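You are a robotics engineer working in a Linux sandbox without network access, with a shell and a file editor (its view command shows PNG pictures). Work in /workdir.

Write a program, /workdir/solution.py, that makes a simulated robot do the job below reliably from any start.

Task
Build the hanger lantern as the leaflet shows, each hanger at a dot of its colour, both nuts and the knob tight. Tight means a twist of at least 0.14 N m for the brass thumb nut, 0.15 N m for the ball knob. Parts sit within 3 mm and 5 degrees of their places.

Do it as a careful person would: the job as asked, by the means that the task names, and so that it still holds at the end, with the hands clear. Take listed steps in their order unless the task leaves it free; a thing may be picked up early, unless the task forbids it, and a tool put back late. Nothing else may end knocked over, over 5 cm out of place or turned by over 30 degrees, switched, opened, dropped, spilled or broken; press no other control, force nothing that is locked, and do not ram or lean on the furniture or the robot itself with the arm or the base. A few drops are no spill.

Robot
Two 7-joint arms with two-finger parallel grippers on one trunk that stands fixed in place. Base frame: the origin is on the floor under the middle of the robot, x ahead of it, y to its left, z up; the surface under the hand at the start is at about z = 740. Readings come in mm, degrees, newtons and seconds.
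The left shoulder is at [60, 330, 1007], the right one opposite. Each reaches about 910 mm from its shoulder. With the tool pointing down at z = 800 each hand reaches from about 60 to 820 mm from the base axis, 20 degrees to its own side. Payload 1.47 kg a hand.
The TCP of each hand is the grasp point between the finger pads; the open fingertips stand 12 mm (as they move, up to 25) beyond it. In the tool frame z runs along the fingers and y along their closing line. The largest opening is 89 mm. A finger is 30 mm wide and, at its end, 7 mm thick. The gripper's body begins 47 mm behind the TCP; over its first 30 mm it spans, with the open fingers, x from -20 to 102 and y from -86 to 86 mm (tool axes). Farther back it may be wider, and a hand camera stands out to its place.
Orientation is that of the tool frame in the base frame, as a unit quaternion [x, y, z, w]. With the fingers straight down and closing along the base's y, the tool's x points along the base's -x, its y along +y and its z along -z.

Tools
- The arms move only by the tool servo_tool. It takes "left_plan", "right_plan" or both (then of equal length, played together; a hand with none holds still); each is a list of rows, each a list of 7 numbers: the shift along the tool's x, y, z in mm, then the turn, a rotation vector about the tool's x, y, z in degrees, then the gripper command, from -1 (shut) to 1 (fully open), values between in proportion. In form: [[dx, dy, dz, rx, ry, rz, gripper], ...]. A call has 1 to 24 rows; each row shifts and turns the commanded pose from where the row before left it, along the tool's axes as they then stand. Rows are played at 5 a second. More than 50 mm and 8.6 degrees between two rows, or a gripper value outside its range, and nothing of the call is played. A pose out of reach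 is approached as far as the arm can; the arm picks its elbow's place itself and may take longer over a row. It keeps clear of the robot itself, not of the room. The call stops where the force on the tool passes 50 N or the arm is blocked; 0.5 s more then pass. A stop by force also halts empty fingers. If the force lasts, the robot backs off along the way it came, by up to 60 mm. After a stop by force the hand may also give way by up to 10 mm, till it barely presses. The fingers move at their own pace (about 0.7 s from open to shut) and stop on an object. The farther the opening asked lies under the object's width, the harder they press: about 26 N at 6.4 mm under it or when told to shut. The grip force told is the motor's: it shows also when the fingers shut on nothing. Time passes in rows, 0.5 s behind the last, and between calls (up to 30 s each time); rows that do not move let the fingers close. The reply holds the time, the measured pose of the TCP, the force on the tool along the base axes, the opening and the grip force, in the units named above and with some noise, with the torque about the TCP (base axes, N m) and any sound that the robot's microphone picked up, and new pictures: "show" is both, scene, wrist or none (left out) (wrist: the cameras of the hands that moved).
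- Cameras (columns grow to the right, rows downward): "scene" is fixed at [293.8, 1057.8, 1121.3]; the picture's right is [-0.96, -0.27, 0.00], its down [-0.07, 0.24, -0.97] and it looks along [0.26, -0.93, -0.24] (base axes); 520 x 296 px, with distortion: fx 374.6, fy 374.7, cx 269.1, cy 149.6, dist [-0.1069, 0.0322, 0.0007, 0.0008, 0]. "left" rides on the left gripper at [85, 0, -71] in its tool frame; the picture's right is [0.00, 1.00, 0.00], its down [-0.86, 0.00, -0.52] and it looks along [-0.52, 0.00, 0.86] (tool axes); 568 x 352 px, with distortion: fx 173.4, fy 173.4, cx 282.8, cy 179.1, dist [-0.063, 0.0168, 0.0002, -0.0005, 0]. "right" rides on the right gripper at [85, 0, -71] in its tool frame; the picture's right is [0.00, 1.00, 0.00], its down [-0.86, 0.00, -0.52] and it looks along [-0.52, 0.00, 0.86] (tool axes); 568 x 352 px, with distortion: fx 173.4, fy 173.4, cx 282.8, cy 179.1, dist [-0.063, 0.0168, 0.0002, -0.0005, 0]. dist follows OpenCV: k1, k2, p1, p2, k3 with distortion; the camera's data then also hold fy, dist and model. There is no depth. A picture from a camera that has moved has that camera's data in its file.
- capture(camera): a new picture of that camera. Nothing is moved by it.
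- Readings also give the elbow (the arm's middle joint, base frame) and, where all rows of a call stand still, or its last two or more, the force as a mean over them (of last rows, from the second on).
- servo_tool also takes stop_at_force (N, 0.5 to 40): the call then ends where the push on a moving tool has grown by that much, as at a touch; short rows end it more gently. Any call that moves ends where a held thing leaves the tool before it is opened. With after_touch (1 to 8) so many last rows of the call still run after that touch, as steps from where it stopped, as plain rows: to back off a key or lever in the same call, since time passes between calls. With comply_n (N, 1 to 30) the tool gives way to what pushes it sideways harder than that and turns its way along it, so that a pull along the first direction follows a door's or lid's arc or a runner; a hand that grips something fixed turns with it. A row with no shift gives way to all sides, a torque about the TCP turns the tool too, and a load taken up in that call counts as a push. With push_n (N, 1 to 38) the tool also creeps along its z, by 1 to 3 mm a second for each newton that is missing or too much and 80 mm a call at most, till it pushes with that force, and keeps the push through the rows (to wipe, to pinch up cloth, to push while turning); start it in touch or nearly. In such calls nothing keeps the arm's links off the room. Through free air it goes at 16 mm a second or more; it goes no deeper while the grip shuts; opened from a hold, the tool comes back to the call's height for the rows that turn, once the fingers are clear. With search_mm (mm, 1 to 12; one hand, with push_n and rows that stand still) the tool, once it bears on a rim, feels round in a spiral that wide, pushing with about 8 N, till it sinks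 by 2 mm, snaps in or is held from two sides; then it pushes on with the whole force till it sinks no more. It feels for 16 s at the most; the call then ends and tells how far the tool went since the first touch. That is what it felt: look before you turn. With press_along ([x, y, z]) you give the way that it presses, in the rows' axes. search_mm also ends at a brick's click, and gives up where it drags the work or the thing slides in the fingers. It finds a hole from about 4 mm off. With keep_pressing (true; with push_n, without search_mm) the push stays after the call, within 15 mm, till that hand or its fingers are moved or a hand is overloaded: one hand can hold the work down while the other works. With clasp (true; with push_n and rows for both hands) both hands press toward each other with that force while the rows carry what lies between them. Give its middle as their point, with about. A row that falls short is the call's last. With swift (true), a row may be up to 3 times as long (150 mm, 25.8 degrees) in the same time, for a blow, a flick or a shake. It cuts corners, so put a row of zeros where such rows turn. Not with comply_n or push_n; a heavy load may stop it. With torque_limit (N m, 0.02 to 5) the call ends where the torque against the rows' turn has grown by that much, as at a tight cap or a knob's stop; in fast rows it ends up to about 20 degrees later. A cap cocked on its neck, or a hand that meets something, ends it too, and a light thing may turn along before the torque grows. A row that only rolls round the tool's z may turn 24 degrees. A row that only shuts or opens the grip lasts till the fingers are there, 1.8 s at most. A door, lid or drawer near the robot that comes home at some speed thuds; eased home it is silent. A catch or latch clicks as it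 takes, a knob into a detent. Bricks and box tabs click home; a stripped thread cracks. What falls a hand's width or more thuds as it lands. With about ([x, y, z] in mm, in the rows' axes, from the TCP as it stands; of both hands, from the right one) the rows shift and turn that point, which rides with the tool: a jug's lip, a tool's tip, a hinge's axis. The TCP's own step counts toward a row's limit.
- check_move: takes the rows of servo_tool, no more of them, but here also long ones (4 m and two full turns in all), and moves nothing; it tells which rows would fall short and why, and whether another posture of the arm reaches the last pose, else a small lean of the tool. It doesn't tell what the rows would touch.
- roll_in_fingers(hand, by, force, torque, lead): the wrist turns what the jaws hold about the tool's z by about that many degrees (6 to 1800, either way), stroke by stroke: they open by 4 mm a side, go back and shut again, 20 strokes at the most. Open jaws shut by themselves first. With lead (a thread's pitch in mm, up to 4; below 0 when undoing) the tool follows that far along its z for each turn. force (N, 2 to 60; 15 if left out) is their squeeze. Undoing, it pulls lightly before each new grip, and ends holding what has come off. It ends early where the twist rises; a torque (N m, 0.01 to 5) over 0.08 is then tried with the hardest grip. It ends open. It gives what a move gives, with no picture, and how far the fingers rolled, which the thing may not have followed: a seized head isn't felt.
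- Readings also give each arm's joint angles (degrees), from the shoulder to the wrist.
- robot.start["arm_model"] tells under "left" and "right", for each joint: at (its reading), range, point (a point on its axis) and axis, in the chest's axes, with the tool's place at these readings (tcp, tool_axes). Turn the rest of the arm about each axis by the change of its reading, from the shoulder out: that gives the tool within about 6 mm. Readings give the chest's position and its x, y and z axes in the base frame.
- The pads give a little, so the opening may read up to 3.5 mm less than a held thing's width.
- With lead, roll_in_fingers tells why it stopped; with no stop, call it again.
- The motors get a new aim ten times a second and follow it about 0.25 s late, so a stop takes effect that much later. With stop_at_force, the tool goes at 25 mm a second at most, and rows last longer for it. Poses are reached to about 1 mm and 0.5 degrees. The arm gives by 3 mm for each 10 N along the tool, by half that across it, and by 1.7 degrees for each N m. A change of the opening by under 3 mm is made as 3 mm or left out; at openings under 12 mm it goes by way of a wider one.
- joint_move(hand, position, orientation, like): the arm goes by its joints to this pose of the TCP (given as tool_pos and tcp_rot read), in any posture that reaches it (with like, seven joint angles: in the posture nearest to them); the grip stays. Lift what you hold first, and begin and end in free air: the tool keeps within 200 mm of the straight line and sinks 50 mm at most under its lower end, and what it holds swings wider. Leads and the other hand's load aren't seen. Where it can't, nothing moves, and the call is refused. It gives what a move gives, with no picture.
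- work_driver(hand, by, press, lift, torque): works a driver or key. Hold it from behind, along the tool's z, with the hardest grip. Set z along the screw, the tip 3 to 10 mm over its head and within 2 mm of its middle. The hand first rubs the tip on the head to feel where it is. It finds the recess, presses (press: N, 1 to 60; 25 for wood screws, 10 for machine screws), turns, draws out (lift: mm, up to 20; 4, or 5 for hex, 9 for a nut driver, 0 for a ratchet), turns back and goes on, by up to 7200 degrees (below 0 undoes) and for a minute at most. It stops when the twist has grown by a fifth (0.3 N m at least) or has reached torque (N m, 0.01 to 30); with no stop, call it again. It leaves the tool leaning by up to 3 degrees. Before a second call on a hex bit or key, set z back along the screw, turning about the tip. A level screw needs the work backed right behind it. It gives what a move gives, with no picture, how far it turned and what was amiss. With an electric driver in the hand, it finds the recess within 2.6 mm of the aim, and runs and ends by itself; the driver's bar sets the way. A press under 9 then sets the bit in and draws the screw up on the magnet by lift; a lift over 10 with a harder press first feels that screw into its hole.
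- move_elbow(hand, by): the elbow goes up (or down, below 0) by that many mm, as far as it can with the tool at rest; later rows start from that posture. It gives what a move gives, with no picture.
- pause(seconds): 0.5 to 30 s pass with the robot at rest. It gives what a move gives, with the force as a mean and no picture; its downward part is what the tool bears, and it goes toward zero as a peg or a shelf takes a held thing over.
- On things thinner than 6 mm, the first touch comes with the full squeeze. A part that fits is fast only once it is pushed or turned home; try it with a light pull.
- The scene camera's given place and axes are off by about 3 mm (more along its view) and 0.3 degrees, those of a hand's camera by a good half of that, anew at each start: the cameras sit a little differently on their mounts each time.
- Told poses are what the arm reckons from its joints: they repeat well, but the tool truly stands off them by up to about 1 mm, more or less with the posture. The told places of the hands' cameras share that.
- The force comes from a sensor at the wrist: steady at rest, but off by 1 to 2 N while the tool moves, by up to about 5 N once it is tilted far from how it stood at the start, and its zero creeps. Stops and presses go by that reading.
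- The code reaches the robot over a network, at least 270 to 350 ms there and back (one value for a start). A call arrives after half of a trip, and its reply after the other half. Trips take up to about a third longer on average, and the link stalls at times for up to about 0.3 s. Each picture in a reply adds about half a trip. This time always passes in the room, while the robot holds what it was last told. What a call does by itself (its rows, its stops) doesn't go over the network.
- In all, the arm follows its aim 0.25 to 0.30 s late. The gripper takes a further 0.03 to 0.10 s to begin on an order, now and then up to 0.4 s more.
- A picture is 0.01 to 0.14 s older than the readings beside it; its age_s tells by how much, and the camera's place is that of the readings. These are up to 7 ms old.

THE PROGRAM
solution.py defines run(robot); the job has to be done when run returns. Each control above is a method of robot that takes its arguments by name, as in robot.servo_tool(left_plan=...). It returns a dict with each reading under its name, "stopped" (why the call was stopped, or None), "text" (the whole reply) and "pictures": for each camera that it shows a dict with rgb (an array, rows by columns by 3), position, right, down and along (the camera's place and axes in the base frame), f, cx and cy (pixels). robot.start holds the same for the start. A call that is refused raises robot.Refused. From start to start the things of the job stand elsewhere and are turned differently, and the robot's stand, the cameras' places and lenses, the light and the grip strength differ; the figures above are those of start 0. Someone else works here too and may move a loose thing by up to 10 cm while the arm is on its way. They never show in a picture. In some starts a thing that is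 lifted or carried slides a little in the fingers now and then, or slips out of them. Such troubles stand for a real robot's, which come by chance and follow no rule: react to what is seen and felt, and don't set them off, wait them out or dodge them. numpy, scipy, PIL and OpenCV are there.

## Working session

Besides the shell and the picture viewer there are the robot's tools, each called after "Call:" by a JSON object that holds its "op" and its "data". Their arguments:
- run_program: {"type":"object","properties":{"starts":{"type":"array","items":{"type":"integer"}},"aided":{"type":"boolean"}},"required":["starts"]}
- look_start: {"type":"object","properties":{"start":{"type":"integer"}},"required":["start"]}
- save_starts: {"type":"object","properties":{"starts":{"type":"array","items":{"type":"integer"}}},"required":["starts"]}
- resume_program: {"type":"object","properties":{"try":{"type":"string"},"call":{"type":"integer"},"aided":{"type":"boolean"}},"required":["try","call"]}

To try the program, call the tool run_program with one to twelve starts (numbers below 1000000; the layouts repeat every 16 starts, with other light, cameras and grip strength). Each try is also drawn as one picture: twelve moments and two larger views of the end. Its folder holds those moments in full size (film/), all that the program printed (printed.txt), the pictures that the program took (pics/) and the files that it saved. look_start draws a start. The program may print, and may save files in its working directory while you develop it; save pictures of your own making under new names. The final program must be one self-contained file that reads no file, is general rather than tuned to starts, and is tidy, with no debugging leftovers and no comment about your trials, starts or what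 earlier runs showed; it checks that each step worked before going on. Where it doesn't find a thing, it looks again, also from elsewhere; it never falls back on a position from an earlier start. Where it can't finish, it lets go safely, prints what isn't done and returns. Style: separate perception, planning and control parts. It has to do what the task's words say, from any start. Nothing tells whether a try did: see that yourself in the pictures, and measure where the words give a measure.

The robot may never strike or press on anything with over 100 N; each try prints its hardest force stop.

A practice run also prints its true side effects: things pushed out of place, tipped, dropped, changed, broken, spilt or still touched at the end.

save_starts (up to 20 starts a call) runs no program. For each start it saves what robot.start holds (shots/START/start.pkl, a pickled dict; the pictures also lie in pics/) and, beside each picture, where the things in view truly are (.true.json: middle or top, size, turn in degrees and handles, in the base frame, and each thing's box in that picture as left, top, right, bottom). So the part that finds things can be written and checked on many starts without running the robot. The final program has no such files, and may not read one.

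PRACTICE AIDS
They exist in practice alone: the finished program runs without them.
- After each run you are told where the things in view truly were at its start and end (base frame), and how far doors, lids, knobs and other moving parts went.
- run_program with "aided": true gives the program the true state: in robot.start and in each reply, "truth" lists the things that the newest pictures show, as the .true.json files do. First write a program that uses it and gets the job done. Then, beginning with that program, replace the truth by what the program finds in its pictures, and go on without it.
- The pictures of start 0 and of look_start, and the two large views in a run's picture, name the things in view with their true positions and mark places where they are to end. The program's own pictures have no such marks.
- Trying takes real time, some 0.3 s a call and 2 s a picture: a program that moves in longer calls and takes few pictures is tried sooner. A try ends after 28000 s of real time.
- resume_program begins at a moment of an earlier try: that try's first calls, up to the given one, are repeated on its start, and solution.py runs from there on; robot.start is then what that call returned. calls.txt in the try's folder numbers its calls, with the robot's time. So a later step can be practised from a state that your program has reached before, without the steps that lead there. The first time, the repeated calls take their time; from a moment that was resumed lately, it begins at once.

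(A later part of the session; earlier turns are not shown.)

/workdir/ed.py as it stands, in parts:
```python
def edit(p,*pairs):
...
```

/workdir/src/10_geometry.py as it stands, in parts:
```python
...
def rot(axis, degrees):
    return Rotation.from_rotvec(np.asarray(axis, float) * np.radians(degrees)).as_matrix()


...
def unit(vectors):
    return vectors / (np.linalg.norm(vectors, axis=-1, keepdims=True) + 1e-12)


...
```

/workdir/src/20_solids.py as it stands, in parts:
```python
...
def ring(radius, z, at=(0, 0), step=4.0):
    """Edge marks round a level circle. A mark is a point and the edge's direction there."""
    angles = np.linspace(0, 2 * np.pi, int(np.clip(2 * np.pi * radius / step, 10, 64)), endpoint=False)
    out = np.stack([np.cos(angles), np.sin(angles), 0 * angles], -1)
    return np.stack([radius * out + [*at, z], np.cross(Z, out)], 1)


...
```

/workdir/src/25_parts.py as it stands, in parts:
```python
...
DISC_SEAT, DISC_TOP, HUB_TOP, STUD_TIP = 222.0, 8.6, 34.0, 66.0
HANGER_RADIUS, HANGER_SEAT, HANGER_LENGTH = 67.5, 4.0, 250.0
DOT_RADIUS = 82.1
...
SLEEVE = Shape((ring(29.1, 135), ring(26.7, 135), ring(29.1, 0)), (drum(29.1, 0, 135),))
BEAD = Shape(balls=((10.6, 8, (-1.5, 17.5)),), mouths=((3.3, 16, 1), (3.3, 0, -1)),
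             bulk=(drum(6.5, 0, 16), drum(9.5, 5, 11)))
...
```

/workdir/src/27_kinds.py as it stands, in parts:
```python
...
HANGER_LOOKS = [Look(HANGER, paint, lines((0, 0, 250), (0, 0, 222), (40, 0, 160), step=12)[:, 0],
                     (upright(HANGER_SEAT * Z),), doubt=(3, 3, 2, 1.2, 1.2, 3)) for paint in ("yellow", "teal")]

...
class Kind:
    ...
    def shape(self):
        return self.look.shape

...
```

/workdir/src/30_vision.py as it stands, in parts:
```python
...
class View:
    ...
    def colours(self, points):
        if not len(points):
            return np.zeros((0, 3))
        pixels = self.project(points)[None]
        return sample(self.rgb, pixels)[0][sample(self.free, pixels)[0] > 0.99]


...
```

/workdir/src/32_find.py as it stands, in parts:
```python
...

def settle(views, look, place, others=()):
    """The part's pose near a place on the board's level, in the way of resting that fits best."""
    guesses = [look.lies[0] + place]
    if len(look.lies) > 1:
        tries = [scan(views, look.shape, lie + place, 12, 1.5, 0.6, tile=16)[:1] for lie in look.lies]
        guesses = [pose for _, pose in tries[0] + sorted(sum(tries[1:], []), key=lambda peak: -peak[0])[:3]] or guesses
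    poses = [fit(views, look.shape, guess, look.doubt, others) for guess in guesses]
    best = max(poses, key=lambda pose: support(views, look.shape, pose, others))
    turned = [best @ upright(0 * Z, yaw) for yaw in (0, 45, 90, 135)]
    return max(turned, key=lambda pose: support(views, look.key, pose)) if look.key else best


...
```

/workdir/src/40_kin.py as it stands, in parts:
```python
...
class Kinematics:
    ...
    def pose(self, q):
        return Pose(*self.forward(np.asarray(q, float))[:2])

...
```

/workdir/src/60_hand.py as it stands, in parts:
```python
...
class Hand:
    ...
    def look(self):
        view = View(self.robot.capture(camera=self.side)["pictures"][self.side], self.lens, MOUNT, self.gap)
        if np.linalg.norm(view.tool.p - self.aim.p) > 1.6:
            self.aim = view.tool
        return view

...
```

```bash
cd /workdir && cat src/70_job.py
```

```text
# ======================================================================================================
# The job
# ======================================================================================================

def rays_down(slope):
    """Lines of sight from all round that fall at this slope."""
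    return [np.cos(np.radians(slope)) * heading(azimuth) - np.sin(np.radians(slope)) * Z for azimuth in range(0, 360, 45)]


class Scout:
    """Takes the cameras to where they can see, and keeps the bench up to date."""

    # Where to look down from, in the site's frame. The first ones of each list are always used.
    BASE_EYES = ((0, 40, 440), (-110, 130, 420), (90, 130, 400), (-60, -60, 420))
    PART_EYES = ((-170, 190, 311), (-170, 350, 311), (10, 350, 311), (10, 190, 311))
    RACK_EYES = ((-190, -300, 421), (-50, -260, 421))
    SWEEP = [(x, y, 215) for x, ys in ((-170, (150, 300, 450)), (-20, (450, 300, 170)), (130, (170, 320))) for y in ys]

    def __init__(self, bench):
        self.bench = bench

    def look_down(self, hand, eye):
        """A view of what lies under this point of the site, from straight above or nearly so."""
        ground = self.bench.site @ flat(eye)
        for rays in ([-Z], rays_down(78), rays_down(64)):
            for _, plan in feasible([(hand, hand.planner.looks(ground, rays, eye[2], hand.posture, hand.opening))]):
                hand.travel(plan)
                return [hand.look()]
        return []

    def look_round(self, hand, point, distance, slope=55, but=()):
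        """Two views of a point, about a quarter turn apart."""
        views, rays = [], rays_down(slope) + rays_down(slope + 18)
        while len(views) < 2:
            offers = ((hand, hand.planner.looks(point, some, farther * distance, hand.posture, hand.opening, but))
                      for farther in (1, 1.35) for some in (rays[:len(rays) // 2], rays))
            _, plan = next(feasible(offers), (None, None))
            if not plan:
                break
            hand.travel(plan)
            views.append(hand.look())
            rays = [ray for ray in rays if abs(unit(flat(ray)) @ unit(flat(plan.aim))) < 0.5]
        return views

    def find_base(self, hand):
        bench, views = self.bench, []
        for eye in self.BASE_EYES:
            views += self.look_down(hand, eye)
            for _, base in search(views, BASE_LOOK, bench.site.p, (220, 220)) if views else ():
                bench.site = bench.lantern = upright(base.p, wrap(base.yaw, 180))
                bench.unseen = [PARTS_AREA, RACKS_AREA]
                return views
        raise Trouble("the lantern's base is not to be seen")

    def calibrate(self, hand, views):
        """Sets the hand's camera right from views with open fingers and two more of the base. Gives them all."""
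        hand.fingers(25.0)
        views = views + self.look_round(hand, self.bench.lantern @ (100 * Z), 290, 62, but=[BASE])
        hand.lens, base = calibrate(views, self.bench.lantern)
        views = [view.through(hand.lens) for view in views]
        if support(views[-2:], BASE, base) < LIKELY:
            raise Trouble(f"the {hand.side} camera does not show the base clearly")
        self.bench.lantern = upright(base.p, base.yaw)
        return views

    def survey_parts(self, hand):
        bench = self.bench
        views = self.calibrate(hand, self.find_base(hand))
        bench.site = bench.lantern
        bench.dots = dict(zip(SOCKETS, dot_paints(views, bench.lantern)))
        hand.fingers(0.0)
        views = sum((self.look_down(hand, eye) for eye in self.PART_EYES), [])
        for kind in LOOSE_KINDS:
            self.note(views, kind, bench.site @ [-10, 250, 0], (250, 320))
        bench.unseen.remove(PARTS_AREA)

    def survey_racks(self, hand):
        bench = self.bench
        views = self.calibrate(hand, sum((self.look_down(hand, eye) for eye in self.RACK_EYES), []))
        for kind in HANGER_KINDS:
            self.note(views[:-2], kind, bench.site @ [-60, -310, 0], (170, 140))
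        bench.racks = [RACK.at(hanger.pose) for hanger in bench.loose(*HANGER_KINDS)]
        if len(bench.racks) == len(SOCKETS):
            bench.unseen.remove(RACKS_AREA)

    def note(self, views, kind, middle, span):
        """Adds to the bench such parts of the kind as it lacks and the views show in this area."""
        bench = self.bench
        lacking = kind.count - len(bench.loose(kind) + bench.fitted(kind))
        middle = flat(middle) + bench.site.p[2] * Z
        others = [solid for solid in bench.things() if solid not in bench.racks]
        found = [Piece(kind, pose) for _, pose in search(views, kind.look, middle, span, lacking, others)] if lacking else []
        bench.pieces += found
        return found

    def inspect(self, hand, piece, moves=2):
        """The piece as close views show it, where it was or nearby, or None."""
        bench, kind = self.bench, piece.kind
        hand.fingers(min(kind.width + OPEN_BY, 45.0))
        views = self.look_round(hand, piece.heart, 170 if kind.small else 230, but=[piece])
        bench.pieces.remove(piece)
        for span in (30, 140) if views else ():
            for seen in self.note(views, kind, piece.pose.p, span)[:1]:
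                moved = np.linalg.norm(seen.heart - piece.heart) > 25
                return self.inspect(hand, seen, moves - 1) if moved and moves else seen
        return None

    def locate(self, hand, kind):
        """The nearest loose part of the kind. If none is where it was seen, the bench is swept for one."""
        bench, eyes = self.bench, list(self.SWEEP)
        while bench.loose(kind) or eyes:
            if not bench.loose(kind):
                eye = eyes.pop(0)
                self.note(self.look_down(hand, eye), kind, bench.site @ eye, 130)
                continue
            piece = min(bench.loose(kind), key=lambda piece: np.linalg.norm(piece.pose.p - bench.lantern.p))
            piece = piece if kind in HANGER_KINDS else self.inspect(hand, piece)
            if piece:
                return piece
        raise Trouble(f"no {kind.name} is to be seen")

    def sight(self, hand, turns=(0,)):
        """Measures the lantern, and the part in the fingers, from where the hand is."""
        bench, view = self.bench, hand.look()
        if hand.piece:
            hand.hold = track_hold(view, hand.piece.kind, hand.hold, bench.things())
        bench.set_lantern(*track_lantern([view], bench, [solid.at(view.tool) for solid in hand.load], turns))
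        return view

    def measure(self, views, piece):
        """A piece's pose near where it should be, or None if the views don't show it there."""
        look, others = piece.kind.look, self.bench.things([piece])
        doubt = (1.2, 1.2, 0.5, 0.01, 0.01, 0.01) if piece.kind.small else (1.5, 1.5, 1.0, *np.minimum(look.doubt[3:], 1.5))
        pose = fit(views, look.shape, piece.pose, doubt, others)
        return pose if likeness(views, look, pose, others) > 0.8 * LIKELY else None


class Job:
    """Builds the lantern part by part, in the leaflet's order."""

    TRIES = 4
    WORKPLACE = np.array([580.0, 40.0, 749.0])
    STATION = -112.5                       # the side of the site from which hangers are set in
    HOPS = ((0, 0), (0, 0), (1.5, 0), (-1.5, 0), (0, 1.4), (0, -1.4), (3, 0), (-3, 0),
            (1.8, 1.8), (-1.8, -1.8), (1.8, -1.8), (-1.8, 1.8))
    SEATED = 3.3
    HOLD_DOWN, FREE_TURNS, MOST_TURNS = 15.0, 5.4, 8
    SNUG, SPARE_TORQUE = 0.11, 0.005

    def __init__(self, robot):
        self.bench = Bench(upright(self.WORKPLACE))
        self.scout = Scout(self.bench)
        self.left, self.right = self.hands = [Hand(robot, side, self.bench) for side in ("left", "right")]

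    def survey(self):
        self.scout.survey_parts(self.left)
        self.scout.survey_racks(self.use(self.right))

    def advance(self):
        """Does the next thing that is to do. Tells whether there was one."""
        for kind in LEAFLET_ORDER:
            slack = [piece for piece in self.bench.fitted(kind) if kind.torque and not piece.tight]
            if slack:
                self.tighten(slack[0])
                return True
            if len(self.bench.fitted(kind)) < kind.count:
                self.add(kind)
                return True
        return False

    def build(self):
        """Goes on to the end. A step that fails is begun anew from what is then to be seen, a few times."""
        failures = 0
        while True:
            try:
                if not self.advance():
                    return self.finish()
                failures = 0
            except Trouble as trouble:
                failures += 1
                if failures == self.TRIES:
                    raise
                print(f"Trying again, as {trouble}.")

    def use(self, hand):
        """Clears the way for a hand by sending the other one home."""
        for other in self.hands:
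            if other is not hand:
                self.park(other)
        return hand

    def park(self, hand):
        home = hand.planner.home
        if np.linalg.norm(hand.pose.p - home.way[0].p) > 5:
            hand.travel(home)
        hand.planner.stay(home)

    def add(self, kind):
        if kind is LIDS:
            self.turn_lantern(self.bench.site.yaw, 8.0)
        seat = self.present_dot(kind) if kind in HANGER_KINDS else self.bench.free_seats(kind)[0]
        hands = [self.right] if kind in HANGER_KINDS else self.hands
        piece = self.scout.locate(self.use(hands[0]), kind)
        hand, plan = first_plan((hand, hand.planner.picking(piece, seat)) for hand in hands)
        trail = []
        try:
            self.take(self.use(hand), piece, plan)
            self.bring(hand, seat, trail)
        except Slipped:
            piece.pose = kind.look.lies[0] + flat(piece.pose.p) + self.bench.site.p[2] * Z
            self.bench.pieces.append(piece)
            raise
        except Trouble:
            if hand.piece:
                self.put_back(hand, plan, trail)
            raise
        self.confirm(hand, piece, kind.rest)

    def take(self, hand, piece, plan):
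        kind, (frame, grip) = piece.kind, plan.aim
        hand.travel(plan)
        seen = self.scout.measure([hand.look()], piece)
        if not seen:
            raise Trouble(f"the {kind.name} is no longer where it was")
        frame, piece.pose = seen @ piece.pose.inv @ frame, seen
        hover, grasp = backed(frame @ grip, kind.clear), frame @ grip
        hand.go(hover)
        hand.creep(grasp)
        hand.fingers(0.0)
        if abs(hand.gap - kind.width) > 2.5:
            hand.fingers(kind.width + OPEN_BY)
            hand.go(hover, pace=10)
            raise Trouble(f"the fingers did not close on the {kind.name} as they should")
        self.bench.pieces.remove(piece)
        hand.piece, hand.hold = piece, grip.inv + (hand.pose.inv @ grasp.p) * [1, 0, 1]
        hand.go(grasp + LIFT * Z, pace=10)
        hand.hold = track_hold(hand.look(), kind, hand.hold, self.bench.things())

    def bring(self, hand, seat, trail):
        """Carries the held part to its seat, lowers it in and leaves it there. Notes its way in on the trail."""
        bench, piece, kind = self.bench, hand.piece, hand.piece.kind
        _, plan = first_plan((hand, hand.planner.placing(piece, hand.aim @ hand.hold, hand.hold, seat, hand.posture, margin))
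                             for margin in (Planner.WORK_GAP, -3.0))
        seat, twist, lead_in = plan.aim
        hand.travel(plan)
        hand.go(*plan.way[1:len(lead_in) + 1])
        trail += plan.way[:len(lead_in) + 1]
        self.scout.sight(hand)
        for stop in kind.stops[1:]:
            hand.creep(stop_before(bench.place_of(kind, seat), hand.hold, stop))
            trail.append(hand.aim)
            self.scout.sight(hand)
        self.lower(hand, seat)
        if twist:
            hand.go(hand.aim - 0.7 * Z)
            hand.screw(twist, (hand.aim @ hand.hold).p)
        piece.seat, piece.pose = seat, bench.place_of(kind, seat) + kind.rest * Z
        self.let_go(hand)

    def lower(self, hand, seat):
        """Lowers the held part into its seat. Where it lands beside its guide, it is lifted and tried a little aside.

        A threaded part is first set on the thread's tip on purpose: that is the level under which it has to sink.
        """
        kind = hand.piece.kind
        gauge = [(0, 4.8)] if kind.torque else []
        for hop in (*gauge, *self.HOPS[bool(gauge):]):
            place = self.bench.place_of(kind, seat)
            over, under = (stop_before(place, hand.hold, (*hop, up)) for up in (kind.entry + 4, kind.rest - 6))
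            hand.go(over, pace=3)
            height = self.sink(hand, place, under)
            if hop not in gauge and height < (kind.entry - 1.3 if kind.torque else self.SEATED):
                return
            if abs(height - kind.entry) < 5:
                hand.hold = hand.hold + (kind.entry - height) * hand.pose.R[2]
            hand.go(over, pace=5)
            self.scout.sight(hand)
        raise Trouble(f"the {kind.name} does not go into its seat")

    def sink(self, hand, place, under):
        """Goes down as far as the held part will, shaking it where it catches. Gives its height over its place."""
        kind = hand.piece.kind
        for shake in (0.8, 1.3, 1.8, None):
            hand.feel(under)
            height = ((hand.pose @ hand.hold).p - place.p)[2]
            if not shake or kind.torque or not self.SEATED <= height < kind.entry - 2.5:
                return height
            pressed = hand.aim - 0.8 * Z
            hand.go(*[(pressed + shake * heading(60 * i)).turned(rot(Z, shake * np.sin(2.1 * i)), place.p)
                      for i in range(12)], pressed)

    def put_back(self, hand, picking, trail):
        """Goes back along the trail, and sets the held part down where it was taken."""
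        place = hand.piece.pose
        hand.go(*trail[::-1], pace=8)
        hand.travel(replace(picking, way=picking.way[-1:], q=hand.planner.end_of(picking)))
        for hop in self.HOPS[1:]:
            hand.go(stop_before(place, hand.hold, (*hop, LIFT - 8)), pace=10)
            if self.sink(hand, place, stop_before(place, hand.hold, (*hop, -12))) < 10:
                break
        self.let_go(hand)

    def let_go(self, hand):
        piece, kind, hand.piece = hand.piece, hand.piece.kind, None
        self.bench.pieces.append(piece)
        aside = hand.aim + kind.shy * hand.aim.R[:, 1]
        hand.play([(aside, kind.width + kind.release)] * 3)
        hand.go(backed(aside, kind.clear), pace=10)

    def confirm(self, hand, piece, height=0.0):
        """Checks by picture that a part that was just left is at this height over its seat."""
        kind = piece.kind
        for looks in (lambda: [self.scout.sight(hand)],
                      lambda: self.scout.look_round(hand, piece.heart, 200, but=self.bench.pieces)):
            views = looks()
            piece.pose = self.bench.place_of(kind, piece.seat) + height * Z
            seen = self.scout.measure(views, piece)
            if seen and np.linalg.norm(seen.p - piece.pose.p) < 2.8 and (piece.pose.inv @ seen).tilt < 4:
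                return
        if not piece.tight:
            piece.seat, piece.pose = None, seen or piece.pose
        piece.tight = False
        raise Trouble(f"the {kind.name} is not in its place")

    def tighten(self, piece):
        """Screws a nut or the knob home with one hand, while the other keeps the base from turning along."""
        hand, plan, helper, pressing = self.team_for(piece)
        helper.travel(pressing)
        try:
            helper.creep(pressing.way[1])
            self.screw_home(hand, piece, plan, helper)
        finally:
            self.park(hand)
            helper.go(helper.aim + 7 * Z, pressing.way[0], pace=10)
            self.park(helper)

    def team_for(self, piece):
        """A hand with a plan for the strokes, and the other with one to hold the base down out of its way."""
        for hand in self.hands:
            self.park(hand)
        for tilt, angle, (hand, helper) in product((0, 4, 8, 12, 18), (240, 168, 120, 96, 72), (self.hands, self.hands[::-1])):
            if hand.planner.screwing(piece, tilt, angle, hand.posture):
                for _, pressing in feasible([(helper, helper.planner.pressing(helper.posture))]):
                    helper.planner.stay(pressing)
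                    for _, plan in feasible([(hand, hand.planner.screwing(piece, tilt, angle, hand.posture))]):
                        return hand, plan, helper, pressing
                    self.park(helper)
        raise Trouble(f"the arms cannot get at the {piece.kind.name} to tighten it")

    def screw_home(self, hand, piece, plan, helper):
        """Runs it down, then has the base held and goes on till the wrist has twice felt the torque asked for.

        A stop by torque springs back a little, so two strokes follow in which the pads slip.
        """
        kind, (grip, angle), stalls = piece.kind, plan.aim, []
        hand.travel(plan)
        self.scout.sight(hand)
        hand.creep(grip + piece.pose.p)
        stroke, short = partial(hand.stroke, hand.aim, piece.pose.p, plan.opening), min(angle, 120)
        try:
            for _ in range(int(self.FREE_TURNS * 360 / angle)):
                if stroke(angle, torque_limit=self.SNUG):
                    break
            helper.bear_down(self.HOLD_DOWN)
            while sum(stalls[-3:]) < 2:
                stalls.append(stroke(short, torque_limit=kind.torque + self.SPARE_TORQUE))
                if len(stalls) * short > self.MOST_TURNS * 360 or hand.gap < kind.width - 3:
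                    raise Trouble(f"the {kind.name} does not get tight")
            stroke(short)
            stroke(short)
        finally:
            hand.fingers(plan.opening)
            hand.go(backed(hand.aim, kind.clear), pace=10)
        piece.tight = True
        self.confirm(hand, piece)

    def present_dot(self, kind):
        """Turns a free dot of the hanger's colour to the station, and gives its seat.

        The yellow ones are brought round one way and the teal ones the other, which ends about where it began.
        """
        bench, sense = self.bench, 1 if kind is YELLOWS else -1
        yaws = {seat: bench.site.yaw + self.STATION - seat.yaw for seat in bench.free_seats(kind)}
        seat = min(yaws, key=lambda seat: (sense * (yaws[seat] - bench.lantern.yaw) + 30) % 360)
        self.turn_lantern(yaws[seat], 5.0)
        return seat

    def turn_lantern(self, yaw, tolerance):
        """Turns the lantern in its jig, with open fingers that push on the two nuts."""
        bench = self.bench
        for _ in range(self.TRIES):
            angle = np.clip(wrap(yaw - bench.lantern.yaw), -100, 100)
            if abs(angle) < tolerance:
                return
            hand, plan = first_plan((hand, hand.planner.turning(angle, tilt, hand.posture))
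                                    for tilt in (0, 1.5, 3, 4.5) for hand in self.hands[::-1])
            self.use(hand).travel(plan)
            planned = bench.lantern
            self.scout.sight(hand)
            above, down, *turning, eased, clear = (pose + bench.lantern.p - planned.p for pose in plan.way)
            hand.go(above)
            hand.creep(down)
            hand.go(*turning, eased)
            hand.go(clear, pace=10)
            bench.set_lantern(upright(bench.lantern.p, bench.lantern.yaw + angle), bench.play)
            self.scout.sight(hand, turns=(0, -4, 4, -8, 8))
        raise Trouble("the lantern does not turn as it should")

    def finish(self):
        for hand in self.hands:
            self.park(hand)

    def undone(self):
        lacking = [f"{kind.count - len(self.bench.fitted(kind))} x {kind.name} not fitted" for kind in LEAFLET_ORDER
                   if len(self.bench.fitted(kind)) < kind.count]
        return lacking + [f"{piece.kind.name} not tight" for piece in self.bench.fitted(NUTS, KNOBS) if not piece.tight]


def run(robot):
    job = Job(robot)
    try:
        job.survey()
        job.build()
        print("The lantern is built.")
    except Trouble as trouble:
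        print(f"Stopped, as {trouble}. Not done: {', '.join(job.undone()) or 'the last check'}.")
```

```bash
cd /workdir && cat exp/trace.py rp.py t19.py ed.py lg.sh dev.py data.py; cat exp/patch.py | head -50
```

```text
# ---------------------------------------------------------------- dev wrapper
import sys, pickle, time, traceback, os
np.set_printoptions(precision=1, suppress=True, linewidth=220)
G = globals()
def names():
    d = {id(v): k for k, v in G.items() if isinstance(v, (type, Kind, Look, Shape, Solid)) and not k.startswith('_')}
    d.update({id(s): ('SOCKETS', i) for i, s in enumerate(SOCKETS)})
    return d
class Proxy:
    def __init__(s, robot): s.r, s.n, s.t, s.start, s.Refused, s.truth, s.last = robot, 0, 0, robot.start, robot.Refused, [], None
    def __getattr__(s, k):
        def f(**kw):
            try: r = getattr(s.r, k)(**kw)
            except s.Refused as e:
                print('  REFUSED', k, str(e)[:300]); raise
            s.n += 1; s.t = r.get('t', s.t); s.truth = r.get('truth', s.truth)
            if k != 'capture':
                s.last = r
                ex = [l for l in r['text'].split('\n') if not l.startswith(('t:', 'left_', 'right_', 'chest', 'left joints', 'right joints')) and "row's line" not in l and not l.startswith('truth')]
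                if ex: print('  TEXT', s.n, *[e[:220] for e in ex])
            return r
        return f
class Pk(pickle.Pickler):
    def persistent_id(s, o): return 'ROBOT' if isinstance(o, Proxy) else s.nm.get(id(o))
class Un(pickle.Unpickler):
    def persistent_load(s, k): return RB if k == 'ROBOT' else G[k[0]][k[1]] if isinstance(k, tuple) else G[k]
def save(job, name):
    with open(name, 'wb') as f:
        p = Pk(f); p.nm = names(); p.dump((RB.n, job))
def ps(p): return f'{p.p} y{p.yaw:.1f} t{p.tilt:.1f}' if p else None
def at(): return f'#{RB.n} {RB.t:.0f}s'
def tell(*nm, near=None):
    for t in RB.truth:
        if any(n in t['name'] for n in nm) and (near is None or np.linalg.norm(np.array(t['centre'][:2]) - near[:2]) < 60):
            print('       truth', t['name'], t['centre'], t['yaw'], t['tilt'], t['foot_top_z'])
def hook(owner, name, after=None, before=None):
    f = G[name] if owner is None else getattr(owner, name)
    def g(*a, **k):
        b = before(*a, **k) if before else None
        t = time.process_time(); r = f(*a, **k)
        if after: after(r, b, time.process_time() - t, *a, **k)
        return r
    if owner is None: G[name] = g
    else: setattr(owner, name, g)
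def hs(h): return f'{h.side[0]} p{h.pose.p} e{h.pose.p - h.aim.p} F{h.force} Tz{h.torque[2]:.2f} gap{h.gap}'
hook(Hand, '_swing', lambda r, b, t, h, q, *a: print('  ', at(), 'jm', hs(h), 'q', h.q.round().astype(int).tolist()))
hook(Hand, 'play', lambda r, b, t, h, st, **k: print('  ', at(), f'{"TOUCH" if r else "play"}{len(st)}', hs(h)))
hook(Hand, 'look', lambda r, b, t, h: print('  ', at(), 'look', h.side, 'off', r.tool.p - b.p), lambda h: h.aim)
def d_hold(r, b, t, view, kind, hold, others):
    print('     hold', r.p, 'd', (r.p - hold.p).round(1), 'rot', rotvec(r.R @ hold.R.T), f'sup {support([view], kind.shape, view.tool @ r, others):.2f} world', ps(view.tool @ r))
    tell(kind.name, near=(view.tool @ r).p)
hook(None, 'track_hold', d_hold)
def d_lant(r, b, t, views, bench, held=(), turns=(0,)):
    print('     lantern', ps(r[0]), 'top', r[0] @ (240 * Z), 'play', r[1].p[:2], f'{r[1].yaw:.1f} sup {support(views, BASE, r[0], bench.things([BASE]) + list(held)):.2f}',
          *[f'{support(views, p.kind.shape, r[0] @ r[1] @ p.seat, bench.things([p]) + list(held)):.2f}' for p in bench.fitted(DISCS, LIDS)])
    if len(turns) > 1: tell('base')
hook(None, 'track_lantern', d_lant)
hook(None, 'dot_paints', lambda r, *a: print('  DOTS', r[:2]))
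hook(None, 'calibrate', lambda r, b, t, *a: print('  CAL', r[0].seat.p, rotvec(r[0].seat.R).round(2).tolist(), ps(r[1])))
hook(None, 'search', lambda r, b, t, views, look, middle, span, count=1, others=(): print('  SEARCH', look.paint, len(views), middle, span, f'{t:.1f}s', *[f'\n      {s:.2f} {ps(p)}' for s, p in r]))
def d_meas(r, b, t, s, views, piece):
    print('     measure', piece.kind.name, ps(r), 'd', r and r.p - piece.pose.p, f'like {likeness(views, piece.kind.look, r or piece.pose, s.bench.things([piece])):.2f}'); tell(piece.kind.name, near=piece.pose.p)
hook(Scout, 'measure', d_meas)
def desc(t): return f'az{azimuth_of(np.cross(Z, t.R[:, 1])):.0f} l{np.degrees(np.arctan2(t.R[2, 0], -t.R[2, 2])):.0f}'
hook(None, 'first_plan', lambda r, b, t, o: print('  PLAN', r[0].side, desc(r[1].way[1]), f'c{r[1].cost:.0f}', r[1].q.round().astype(int).tolist(), f'{t:.1f}s'))
hook(Job, 'sink', lambda r, b, t, *a: print(f'     HEIGHT {r:.1f}'))
hook(Hand, 'stroke', lambda r, b, t, h, st, *a, **k: print(f'     stroke {r} {wrap(st.yaw - h.pose.yaw):.0f} Tz{h.torque[2]:.2f} grip', RB.last[h.side + '_finger_force']))
hook(Job, 'team_for', lambda r, b, t, *a: print('  TEAM', r[0].side, desc(r[1].way[1]), r[1].aim[1], f'c{r[1].cost:.0f} hold', desc(r[3].way[1]), f'c{r[3].cost:.0f} {t:.1f}s'))
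for nm in ('add', 'tighten', 'turn_lantern', 'take', 'bring', 'lower', 'confirm', 'put_back'):
    hook(Job, nm, before=lambda j, *a, nm=nm: print('==' if nm in ('add', 'tighten') else ' -', at(), nm, *[x.name if isinstance(x, Kind) else x.kind.name if isinstance(x, Piece) else round(x) for x in a if isinstance(x, (Kind, Piece, float))]))
real_run, real_advance, real_survey, real_init = run, Job.advance, Job.survey, Job.__init__
def advance(job):
    save(job, f'ck_{RB.n}.pkl')
    if STOP and STOP(job): raise KeyboardInterrupt
    return real_advance(job)
Job.advance = advance
def run(robot):
    global RB
    RB = Proxy(robot); out = sys.stdout; sys.stdout = open('log.txt', 'w', buffering=1); t0 = time.time()
    if RESUME.endswith('pkl'):
        print('START KEYS', list(robot.start)[:4], robot.start.get('t'))
        n, old = Un(open(RESUME, 'rb')).load(); RB.n = n
        def init(job, robot):
            job.__dict__.update(old.__dict__)
            for h in job.hands:
                if f'{h.side}_tool_pos' in robot.start: h._read(robot.start)
                if not isinstance(h.planner.home, Plan): h.planner = Planner(h.planner.arm, job.bench)
        Job.__init__, Job.survey = init, lambda job: None
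    try: real_run(RB)
    except KeyboardInterrupt: print('dev stop')
    except Exception: print(traceback.format_exc())
    print('END', at(), f'real {time.time() - t0:.0f}')
    sys.stdout = out
    print(*[l[:200] for l in open('log.txt').read().split('\n') if l[:1] not in ' =' or l.startswith('  File')][-8:], sep='\n')
"replay helpers: ck(run,n) -> job; looks(run) -> {call: pic}"
from dev import *
import pickle,re
G=globals()
class Un(pickle.Unpickler):
    def find_class(s,m,n): return G[n] if n in G and m not in('numpy','builtins') and not m.startswith('numpy') else super().find_class(m,n)
    def persistent_load(s,k): return None if k=='ROBOT' else G[k[0]][k[1]] if isinstance(k,tuple) else G[k]
def ck(run,n): return Un(open(f'/workdir/runs/{run}/ck_{n}.pkl','rb')).load()[1]
def looks(run):
    c=[int(m) for m in re.findall(r'#(\d+) \d+s look ',open(f'/workdir/runs/{run}/log.txt').read())]
    f=sorted(glob.glob(f'/workdir/runs/{run}/pics/*.png'),key=lambda x:int(x.split('/')[-1].split('_')[0]))
    f=[x for x in f if not x.split('/')[-1].startswith('000')]
    return dict(zip(c,f[len(f)-len(c):]))
def ps(p): return f'{p.p} y{p.yaw:.1f} t{p.tilt:.1f}' if p else None
from rp import *
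it=[]
for run,n,pairs,at in (('022_start5',116,None,V(359,284,749)),('022_start6',107,None,V(852,120,749))):
    L=looks(run);j=ck(run,n);b=j.bench;cs=sorted(L);b.pieces=[p for p in b.pieces if p.seat or p.kind is not BEADS]
    prs=[cs[-8:][i:i+2] for i in (0,2,4,6)] if '5' in run[-1] else [[c for c in cs if c<129][-2:]]
    for pr in prs:
        vs=[view(L[c],35.6,j.left.lens) for c in pr]
        sc,p=search(vs,BEAD_LOOK,at,30,1,b.things())[0];print(run,pr,round(sc,2),p@(8*Z),round(azimuth_of(p.R[:,2])),round(p.tilt),[round(bore_contrast(vs,BEAD,p.turned(rot(Z,t),p@(8*Z))),2) for t in range(0,180,15)])
    it+=[(v,[(BEAD,p,[])]) for v in vs]
    pc=Piece(BEADS,p);b.pieces.append(pc);P=j.left.planner;print([(round(x.cost),x.way[1].R[:,2].round(2)) for x in P.picking(pc,b.free_seats(BEADS)[0])])
draw(it,size=280,pad=8,cols=4)
def edit(p,*pairs):
    p='/workdir/'+p;s=open(p).read()
    for a,b in pairs:
        if isinstance(a,tuple):
            assert s.count(a[0])==1,(p,a,s.count(a[0]))
            i=s.index(a[0]);j=s.index(a[1],i) if a[1] else len(s);s=s[:i]+b+s[j:]
        else:
            assert s.count(a)==1,(p,a,s.count(a));s=s.replace(a,b)
    open(p,'w').write(s)
#!/bin/bash
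# lg.sh run [from-call] [to-call] : compact log
awk -v a=${2:-0} -v b=${3:-99999} '{if (match($0,/#[0-9]+/)) n=substr($0,RSTART+1,RLENGTH-1)+0; if (n>=a && n<=b) print}' runs/$1/log.txt | sed 's/  */ /g; s/\[ /[/g' | cut -c1-210
import glob,json,sys,time
for f in sorted(glob.glob('/workdir/src/*.py')): exec(compile(open(f).read(),f,'exec'))
from data import *
np.set_printoptions(precision=2,suppress=True,linewidth=200)
a=np.radians(31.16)
MOUNT0=Pose(np.array([85.05,0,-70.3]),np.array([[0,1,0],[-np.cos(a),0,-np.sin(a)],[-np.sin(a),0,np.cos(a)]]).T)
def V(*a): return np.array(a,float)
def pic(f):
    f=f.replace('.png','');d=json.load(open(f+'.json'));d['rgb']=cv2.imread(f+'.png')[:,:,::-1].copy();return d
def view(f,gap,lens=Lens()): return View(pic(f),lens,MOUNT,gap)
def draw(items,out='v/a.png',size=480,cols=3,pad=10):
    "items: (view,[(shape,pose,others)])"
    ims=[]
    for v,things in items:
        uv=np.concatenate([v.project(p@visible(v,s,p,o)[:,0]) for s,p,o in things])
        if not len(uv): continue
        lo=np.maximum(uv.min(0)-pad,0).astype(int);hi=np.minimum(uv.max(0)+pad,v.rgb.shape[1::-1]).astype(int)
        k=size/max(hi-lo);im=cv2.resize(v.rgb[lo[1]:hi[1],lo[0]:hi[0],::-1].astype(np.uint8),None,fx=k,fy=k,interpolation=cv2.INTER_CUBIC)
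        for p in np.clip(uv,-999,999): cv2.circle(im,tuple(((p-lo+.5)*k).astype(int)),1,(255,0,255),-1)
        ims.append(cv2.copyMakeBorder(im,0,size+2-im.shape[0],0,size+2-im.shape[1],0))
    cols=min(cols,len(ims))
    while len(ims)%cols:ims.append(ims[0]*0)
    cv2.imwrite(out,np.vstack([np.hstack(ims[i:i+cols]) for i in range(0,len(ims),cols)]))
import pickle
def lens_of(s,i=0): return Lens(Pose(*pickle.load(open('/workdir/seat.pkl','rb'))[s,i]))
def survey_views(s): return [view(f,0,lens_of(s)) for f in lefts(s)[2:]]
def v0(run,n,gap,side='left'): return view(f'/workdir/runs/{run:03d}_start0/pics/{n:03d}_{side}',gap,lens_of(0,side=='right'))
def dimfit(make,D,cases,reaches=(3,2.5,2,1.5,1.5,1.2),sig=1.):
    "cases: [views,pose,doubt,others]"
    K=list(D);D=dict(D);xs=[np.zeros(6) for c in cases]
    for it,reach in enumerate(reaches):
        H=np.eye(len(K))/sig**2;b=np.zeros(len(K));back=[];rs=[]
        shapes=[make(D)]+[make({**D,k:D[k]+1e-4}) for k in K]
        for (vs,p0,doubt,oth),x in zip(cases,xs):
            doubt=np.array(doubt,float);p=nudged(p0,x*doubt);R=[];W=[];A=[];G=[]
            for v in vs:
                eye=p.inv@v.pose.p;m=shapes[0].outline(eye);k=v.unhidden(carried(m,p),oth)
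                if not k.any(): continue
                f,n,w=v.snap(carried(m[k],p),reach);res=lambda q,pts:((v.project(q@pts)-f)*n).sum(1)
                r=res(p,m[k,0]);R.append(r);W.append(w/(1+(r/(.2*reach))**2)/.4**2)
                A.append(np.array([(res(nudged(p0,(x+1e-4*e)*doubt),m[k,0])-r)/1e-4 for e in np.eye(6)]).T)
                g=[]
                for s in shapes[1:]:
                    mm=s.outline(eye);g.append((res(p,mm[k,0])-r)/1e-4 if len(mm)==len(m) else 0*r)
                G.append(np.array(g).T)
            r,w,A,G=map(np.concatenate,(R,W,A,G));G[np.abs(G)>50]=0
            N=np.linalg.inv(A.T@(A*w[:,None])+np.eye(6));AG=A.T@(G*w[:,None]);ar=A.T@(w*r)+x
            H+=G.T@(G*w[:,None])-AG.T@N@AG;b+=G.T@(w*r)-AG.T@N@ar;back.append((N,AG,ar));rs.append(np.median(np.abs(r[w>1])))
        dd=-np.linalg.solve(H,b)*(it>0)
        xs=[x-N@(ar+AG@dd) for x,(N,AG,ar) in zip(xs,back)];D={k:D[k]+e for k,e in zip(K,dd)}
    print({k:(round(float(v),2),round(float(s),2)) for (k,v),s in zip(D.items(),np.sqrt(np.diag(np.linalg.inv(H))))},'res',np.round(np.median(rs),2))
    return make(D),[nudged(c[1],x*np.array(c[2])) for c,x in zip(cases,xs)]
def true_poses(s,name):
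    return [upright(V(*t['centre'][:2],t['foot_top_z'][0]),t['yaw']) for t in truth(s) if name in t['name'] and t['tilt']<3]
import glob,json
STARTS=(1,2,4,5,6,7,8,10,11,13,14,15)
def truth(s):
    T={}
    for f in glob.glob(f'/workdir/shots/{s}/pics/*.true.json'):
        for t in json.load(open(f))['things']: T[(t['name'],tuple(t['centre']))]=t
    return list(T.values())
def lefts(s): return sorted(glob.glob(f'/workdir/runs/012_start{s}/pics/*_left.png'))
def rights(s): return sorted(glob.glob(f'/workdir/runs/012_start{s}/pics/*_right.png'))
def base(s):
    h=[t['centre'] for t in truth(s) if 'hanger' in t['name']]
    return min(c[0] for c in h)+114,max(c[1] for c in h)+224
_adv=Job.advance
def advance(job):
    b=job.bench
    if not b.fitted(DISCS): return _adv(job)
    save(job, f'ck_{RB.n}.pkl')
    h=job.use(job.right);seat=[s for s in SOCKETS if abs(s.yaw+112.5)<1][0]
    class Done(Trouble): pass
    def lower(hand,seat):
        k=hand.piece.kind
        def probe(t,r):
            pl=b.place_of(k,seat);hand.go(stop_before(pl,hand.hold,(t,r,27.5)),pace=3)
            x=hand.feel(stop_before(pl,hand.hold,(t,r,19)));f=pl.inv@hand.pose@hand.hold;F=hand.force.copy()
            hand.go(stop_before(pl,hand.hold,(t,r,28)),pace=5);old=hand.hold;job.scout.sight(hand)
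            g=b.place_of(k,seat)
            print(f'PROBE {k.name[0]} t{t} r{r} at t{-f.p[1]:.1f} r{f.p[0]:.1f} z{f.p[2]:.1f} {"IN" if f.p[2]<22 else "--"} then hold t{-(old.inv@hand.hold).p[1]:.1f} r{(old.inv@hand.hold).p[0]:.1f} seat t{-(pl.inv@g).p[1]:.1f} r{(pl.inv@g).p[0]:.1f}')
        for t in (0,1,-1,2,-2,3,-3): probe(t,1)
        for r in (0,2,-1,3,-2,4,-3): probe(0,r)
        raise Done('done')
    job.lower=lower
    for k in HANGER_KINDS:
        job.present_dot=lambda kind:seat
        try: job.add(k)
        except Done: pass
    raise KeyboardInterrupt
Job.advance=advance
```

```bash
cd /workdir && mv exp/patch.py exp/probe_patch.py && cat > /tmp/e.py <<'EOF'
from ed import edit
edit('src/25_parts.py',('HANGER_LENGTH = 67.5,','HANGER_LENGTH = 69.5,'),('(10.6, 8, (-1.5, 17.5))','(10.6, 8, (-0.8, 16.8))'))
edit('src/27_kinds.py',('doubt=(3, 3, 2, 1.2, 1.2, 3)','doubt=(3, 3, 0.6, 1.2, 1.2, 3)'))
edit('src/32_find.py',('def settle(views','''def bore_contrast(views, shape, pose):
    """How much darker than their surrounds the mouths of the part's bore show."""
    contrast = 0.0
    for view, (radius, z, way) in product(views, shape.mouths):
        if way * unit(pose.inv @ view.pose.p - z * Z)[2] > 0.15:
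            inner, outer = (view.colours(pose @ ring(share * radius, z)[:, 0]) for share in (0.45, 1.6))
            contrast += np.log((outer.mean() + 8) / (inner.mean() + 8)) if len(inner) and len(outer) else 0.0
    return contrast


def settle(views'''),
('''    turned = [best @ upright''','''    if best.tilt > 45 and look.shape.mouths:
        middle = best @ (np.mean([z for _, z, _ in look.shape.mouths]) * Z)
        return max((best.turned(rot(Z, yaw), middle) for yaw in range(0, 180, 3)),
                   key=partial(bore_contrast, views, look.shape))
    turned = [best @ upright'''))
EOF
PYTHONPATH=. python /tmp/e.py && time python t19.py
```

```text
022_start5 [106, 108] 0.37 [358.17 283.99 749.5 ] 162 90 [np.float32(0.97), np.float32(0.35), np.float32(0.21), np.float32(0.03), np.float32(0.04), np.float32(0.06), np.float32(-0.07), np.float32(-0.07), np.float32(-0.12), np.float32(-0.15), np.float32(-0.21), np.float32(-0.06)]
022_start5 [110, 112] 0.35 [357.92 283.55 749.56] 162 90 [np.float32(1.1), np.float32(0.4), np.float32(-0.12), np.float32(-0.19), np.float32(-0.05), np.float32(-0.02), np.float32(-0.1), np.float32(-0.13), np.float32(-0.14), np.float32(-0.18), np.float32(-0.09), np.float32(0.03)]
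022_start5 [114, 116] 0.35 [358.04 283.41 749.61] 165 90 [np.float32(1.17), np.float32(0.45), np.float32(0.12), np.float32(-0.09), np.float32(-0.03), np.float32(-0.01), np.float32(-0.09), np.float32(-0.17), np.float32(-0.21), np.float32(-0.12), np.float32(-0.07), np.float32(0.11)]Traceback (most recent call last):
  File "/workdir/t19.py", line 8, in <module>
    sc,p=search(vs,BEAD_LOOK,at,30,1,b.things())[0];print(run,pr,round(sc,2),p@(8*Z),round(azimuth_of(p.R[:,2])),round(p.tilt),[round(bore_contrast(vs,BEAD,p.turned(rot(Z,t),p@(8*Z))),2) for t in range(0,180,15)])
         ~~~~~~~~~~~~~~~~~~~~~~~~~~~~~~~~~~~~~~~^^^
IndexError: list index out of range

real	0m9.494s
user	0m9.119s
sys	0m0.214s
```

```bash
cd /workdir && ./lg.sh 022_start5 85 117 | grep -v "jm\|play" | tail -32; echo; ./lg.sh 022_start6 100 200 | grep -v " jm" | head -60
```

```text
 #95 210s look left off [-0. -0.4 0.6]
 hold [0.5 0.1 27. ] d [-0.1 0. -0.1] rot [-0. -0.1 0. ] sup 0.51 world [566.7 8.9 1008.8] y-0.1 t0.1
 truth wooden bead [567.0, 9.0, 1016.0] 92.0 0 [1008.0, 1024.0]
 #97 212s look left off [-0.1 -0.3 0.6]
 hold [0.5 0.1 26.9] d [0.1 0. -0. ] rot [-0. -0.1 0. ] sup 0.52 world [567.2 9.3 996.6] y-0.1 t0.2
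 truth wooden bead [567.0, 10.0, 1004.0] 92.0 0 [996.0, 1012.0]
 - #97 212s lower
 #99 220s TOUCH23 l p[566.7 9.7 982.3] e[-0.1 -0.4 0. ] F[0.1 0.1 0.2] Tz0.00 gap20.9
 HEIGHT 0.2
 - #101 224s confirm bead 0
 #102 224s look left off [-0.5 -0.1 -0.1]
 measure bead [566.7 9.4 955.3] y-0.0 t0.1 d [-0.4 0.1 0.1] like 0.27
 truth wooden bead [567.0, 10.0, 963.0] 92.0 0 [955.0, 971.0]
== #102 224s add bead
 #106 232s look left off [0.5 -0.6 -0.4]
 #108 234s look left off [0.6 -1. -0.6]
 SEARCH wood 2 [359.1 276.3 748.7] 30 2.3s 
 0.44 [362.2 277. 749.4] y119.3 t90.0
Trying again, as no arm reaches there clear of other things.
== #108 234s add bead
 #110 240s look left off [0.2 0.3 0.1]
 #112 243s look left off [0.2 0.2 0.4]
 SEARCH wood 2 [362.2 277. 748.7] 30 2.3s 
 0.40 [361.8 276.9 749.5] y-60.6 t90.0
Trying again, as no arm reaches there clear of other things.
== #112 243s add bead
 #114 248s look left off [0.4 0.3 0.3]
 #116 250s look left off [0.2 0.8 0.2]
 SEARCH wood 2 [361.8 276.9 748.7] 30 2.2s 
 0.41 [361.8 276.9 749.6] y-59.3 t90.0
Trying again, as no arm reaches there clear of other things.
== #116 250s add bead

 #100 220s look left off [-0.4 -0.5 0.5]
 hold [-7.4 -0. 28.9] d [-0.1 -0. -0.2] rot [0. -0.2 0. ] sup 0.53 world [666.9 -90.7 1008.4] y-45.0 t0.4
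 truth wooden bead [667.0, -90.0, 1015.0] 115.0 0 [1007.0, 1023.0]
 lantern [667. -44.3 748.9] y-0.1 t0.1 top [667.4 -44.6 988.9] play [0. 0.] 0.0 sup 0.52
 #101 223s play3 l p[666.1 -89.9 1026.4] e[-0.3 0.2 0.7] F[-0.5 -0.2 -0.2] Tz0.03 gap20.9
 #102 223s look left off [-0.6 0. 0.4]
 hold [-7.3 -0. 28.8] d [0.1 0. -0.1] rot [-0. -0.2 -0. ] sup 0.54 world [666.6 -90.7 996.4] y-45.0 t0.4
 truth wooden bead [667.0, -90.0, 1003.0] 115.0 0 [995.0, 1011.0]
 lantern [667. -44.6 749.4] y-0.1 t0.1 top [667.5 -44.5 989.4] play [0. 0.] 0.0 sup 0.54
 - #102 223s lower
 #103 225s play1 l p[666.1 -89.8 1025.7] e[-0.2 0.1 0.6] F[-0.2 -0.2 -0.1] Tz0.02 gap20.9
 #104 231s TOUCH24 l p[666.2 -90.2 985.6] e[-0.2 -0.3 -0. ] F[-0.2 -0.2 0.1] Tz0.02 gap20.9
 HEIGHT 0.5
 #105 233s play3 l p[666.2 -90.2 985.6] e[-0.2 -0.3 -0. ] F[-0.4 -0.1 -0.5] Tz0.02 gap26.6
 #106 234s play5 l p[655.2 -82.7 1028.1] e[-0.1 0.7 -0.7] F[0.1 0.1 -0.4] Tz-0.01 gap26.6
 - #106 234s confirm bead 0
 #107 234s look left off [-0.5 0.4 -0. ]
 lantern [667. -44.5 749.8] y-0.1 t0.1 top [667.3 -44.8 989.8] play [0. 0.] 0.0 sup 0.55
 measure bead [664.9 -90.1 955.7] y-45.1 t0.1 d [-2.3 0.6 -0.1] like 0.32
 truth wooden bead [667.0, -90.0, 963.0] 115.0 0 [955.0, 971.0]
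== #107 234s add bead
 #110 241s look left off [0.1 -0.3 0.4]
 SEARCH wood 1 [497.4 105.5 748.8] 130 1.4s
 #112 246s look left off [-0.2 -0.7 0.2]
 SEARCH wood 1 [497.3 255.5 748.8] 130 1.2s
 #115 252s look left off [0.2 0.4 -0.3]
 SEARCH wood 1 [497.1 405.5 748.8] 130 1.2s
 #117 256s look left off [0.4 -0.3 -0.1]
 SEARCH wood 1 [647.1 405.7 748.8] 130 1.2s
 #119 260s look left off [0.1 2. 0. ]
 SEARCH wood 1 [647.3 255.7 748.8] 130 1.3s
 #121 264s look left off [0.5 0.8 0.2]
 SEARCH wood 1 [647.4 125.7 748.8] 130 1.3s
 #124 270s look left off [-0.1 -0.1 -0. ]
 SEARCH wood 1 [797.4 125.8 748.8] 130 0.3s 
 0.48 [854.7 112.9 750.4] y134.8 t90.0
 #125 273s play1 l p[747.8 96.9 869.6] e[-0. -0. 0.1] F[-0.1 -0.5 -0.2] Tz0.02 gap35.6
 #127 275s look left off [0.2 0.3 -0. ]
 #129 280s look left off [-0.9 -0.1 0.1]
 SEARCH wood 2 [854.7 112.9 748.8] 30 0.5s 
 0.46 [859. 117. 750.1] y160.3 t90.0
 PLAN left az-20 l35 c24 [15, 56, 0, 74, 11, 16, -15] 0.8s
 - #129 280s take bead
 #131 284s look left off [-0.8 0.4 -0.2]
 measure bead [859. 116.9 750.2] y160.4 t90.0 d [-0.1 -0.1 0.2] like 0.40
 truth wooden bead [852.0, 120.0, 750.0] -94.0 90 [738.0, 763.0]
 #132 286s play1 l p[820.9 130.8 810.2] e[-0.4 0.3 -0.3] F[-1. -0.3 -0.1] Tz0.07 gap35.6
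 #133 289s play9 l p[845.3 121.8 773.8] e[-0.2 0.1 0.2] F[-0.3 -0.8 -0.8] Tz0.08 gap35.6
 #134 290s play1 l p[845.1 121.8 773.6] e[-0.4 0.1 -0. ] F[-0.6 -0.3 -0.5] Tz0.06 gap20.5
 #135 292s play4 l p[844.9 122.1 811.8] e[-0.6 0.4 0.1] F[-0.4 -0.8 -0.4] Tz0.08 gap20.5
 #136 292s look left off [-0.6 0.1 0.3]
 hold [0.1 0. 28.6] d [1.4 0. 1. ] rot [-0. 0.3 -0. ] sup 0.17 world [860.4 116.1 788.6] y-35.9 t90.5
 truth wooden bead [854.0, 119.0, 789.0] -110.0 90 [777.0, 802.0]
 - #136 292s bring
 PLAN left az75 l-55 c6 [10, 47, 0, 54, 55, 88, 78] 0.3s
 REFUSED joint_move it found no way there; nothing moved
 #139 299s play0 l p[673.6 24.6 1025.7] e[0.2 0.7 -0.5] F[-1.2 -0.3 -1.5] Tz0.18 gap20.9
 #140 299s look left off [-0.1 0.2 0.2]
 hold [0.2 0. 28.9] d [0.2 -0. 0.3] rot [0. 0.4 0. ] sup 0.16 world [667.2 1.3 1009.7] y-104.9 t0.6
 truth wooden bead [667.0, 2.0, 1017.0] -3.0 178 [1008.0, 1025.0]
```

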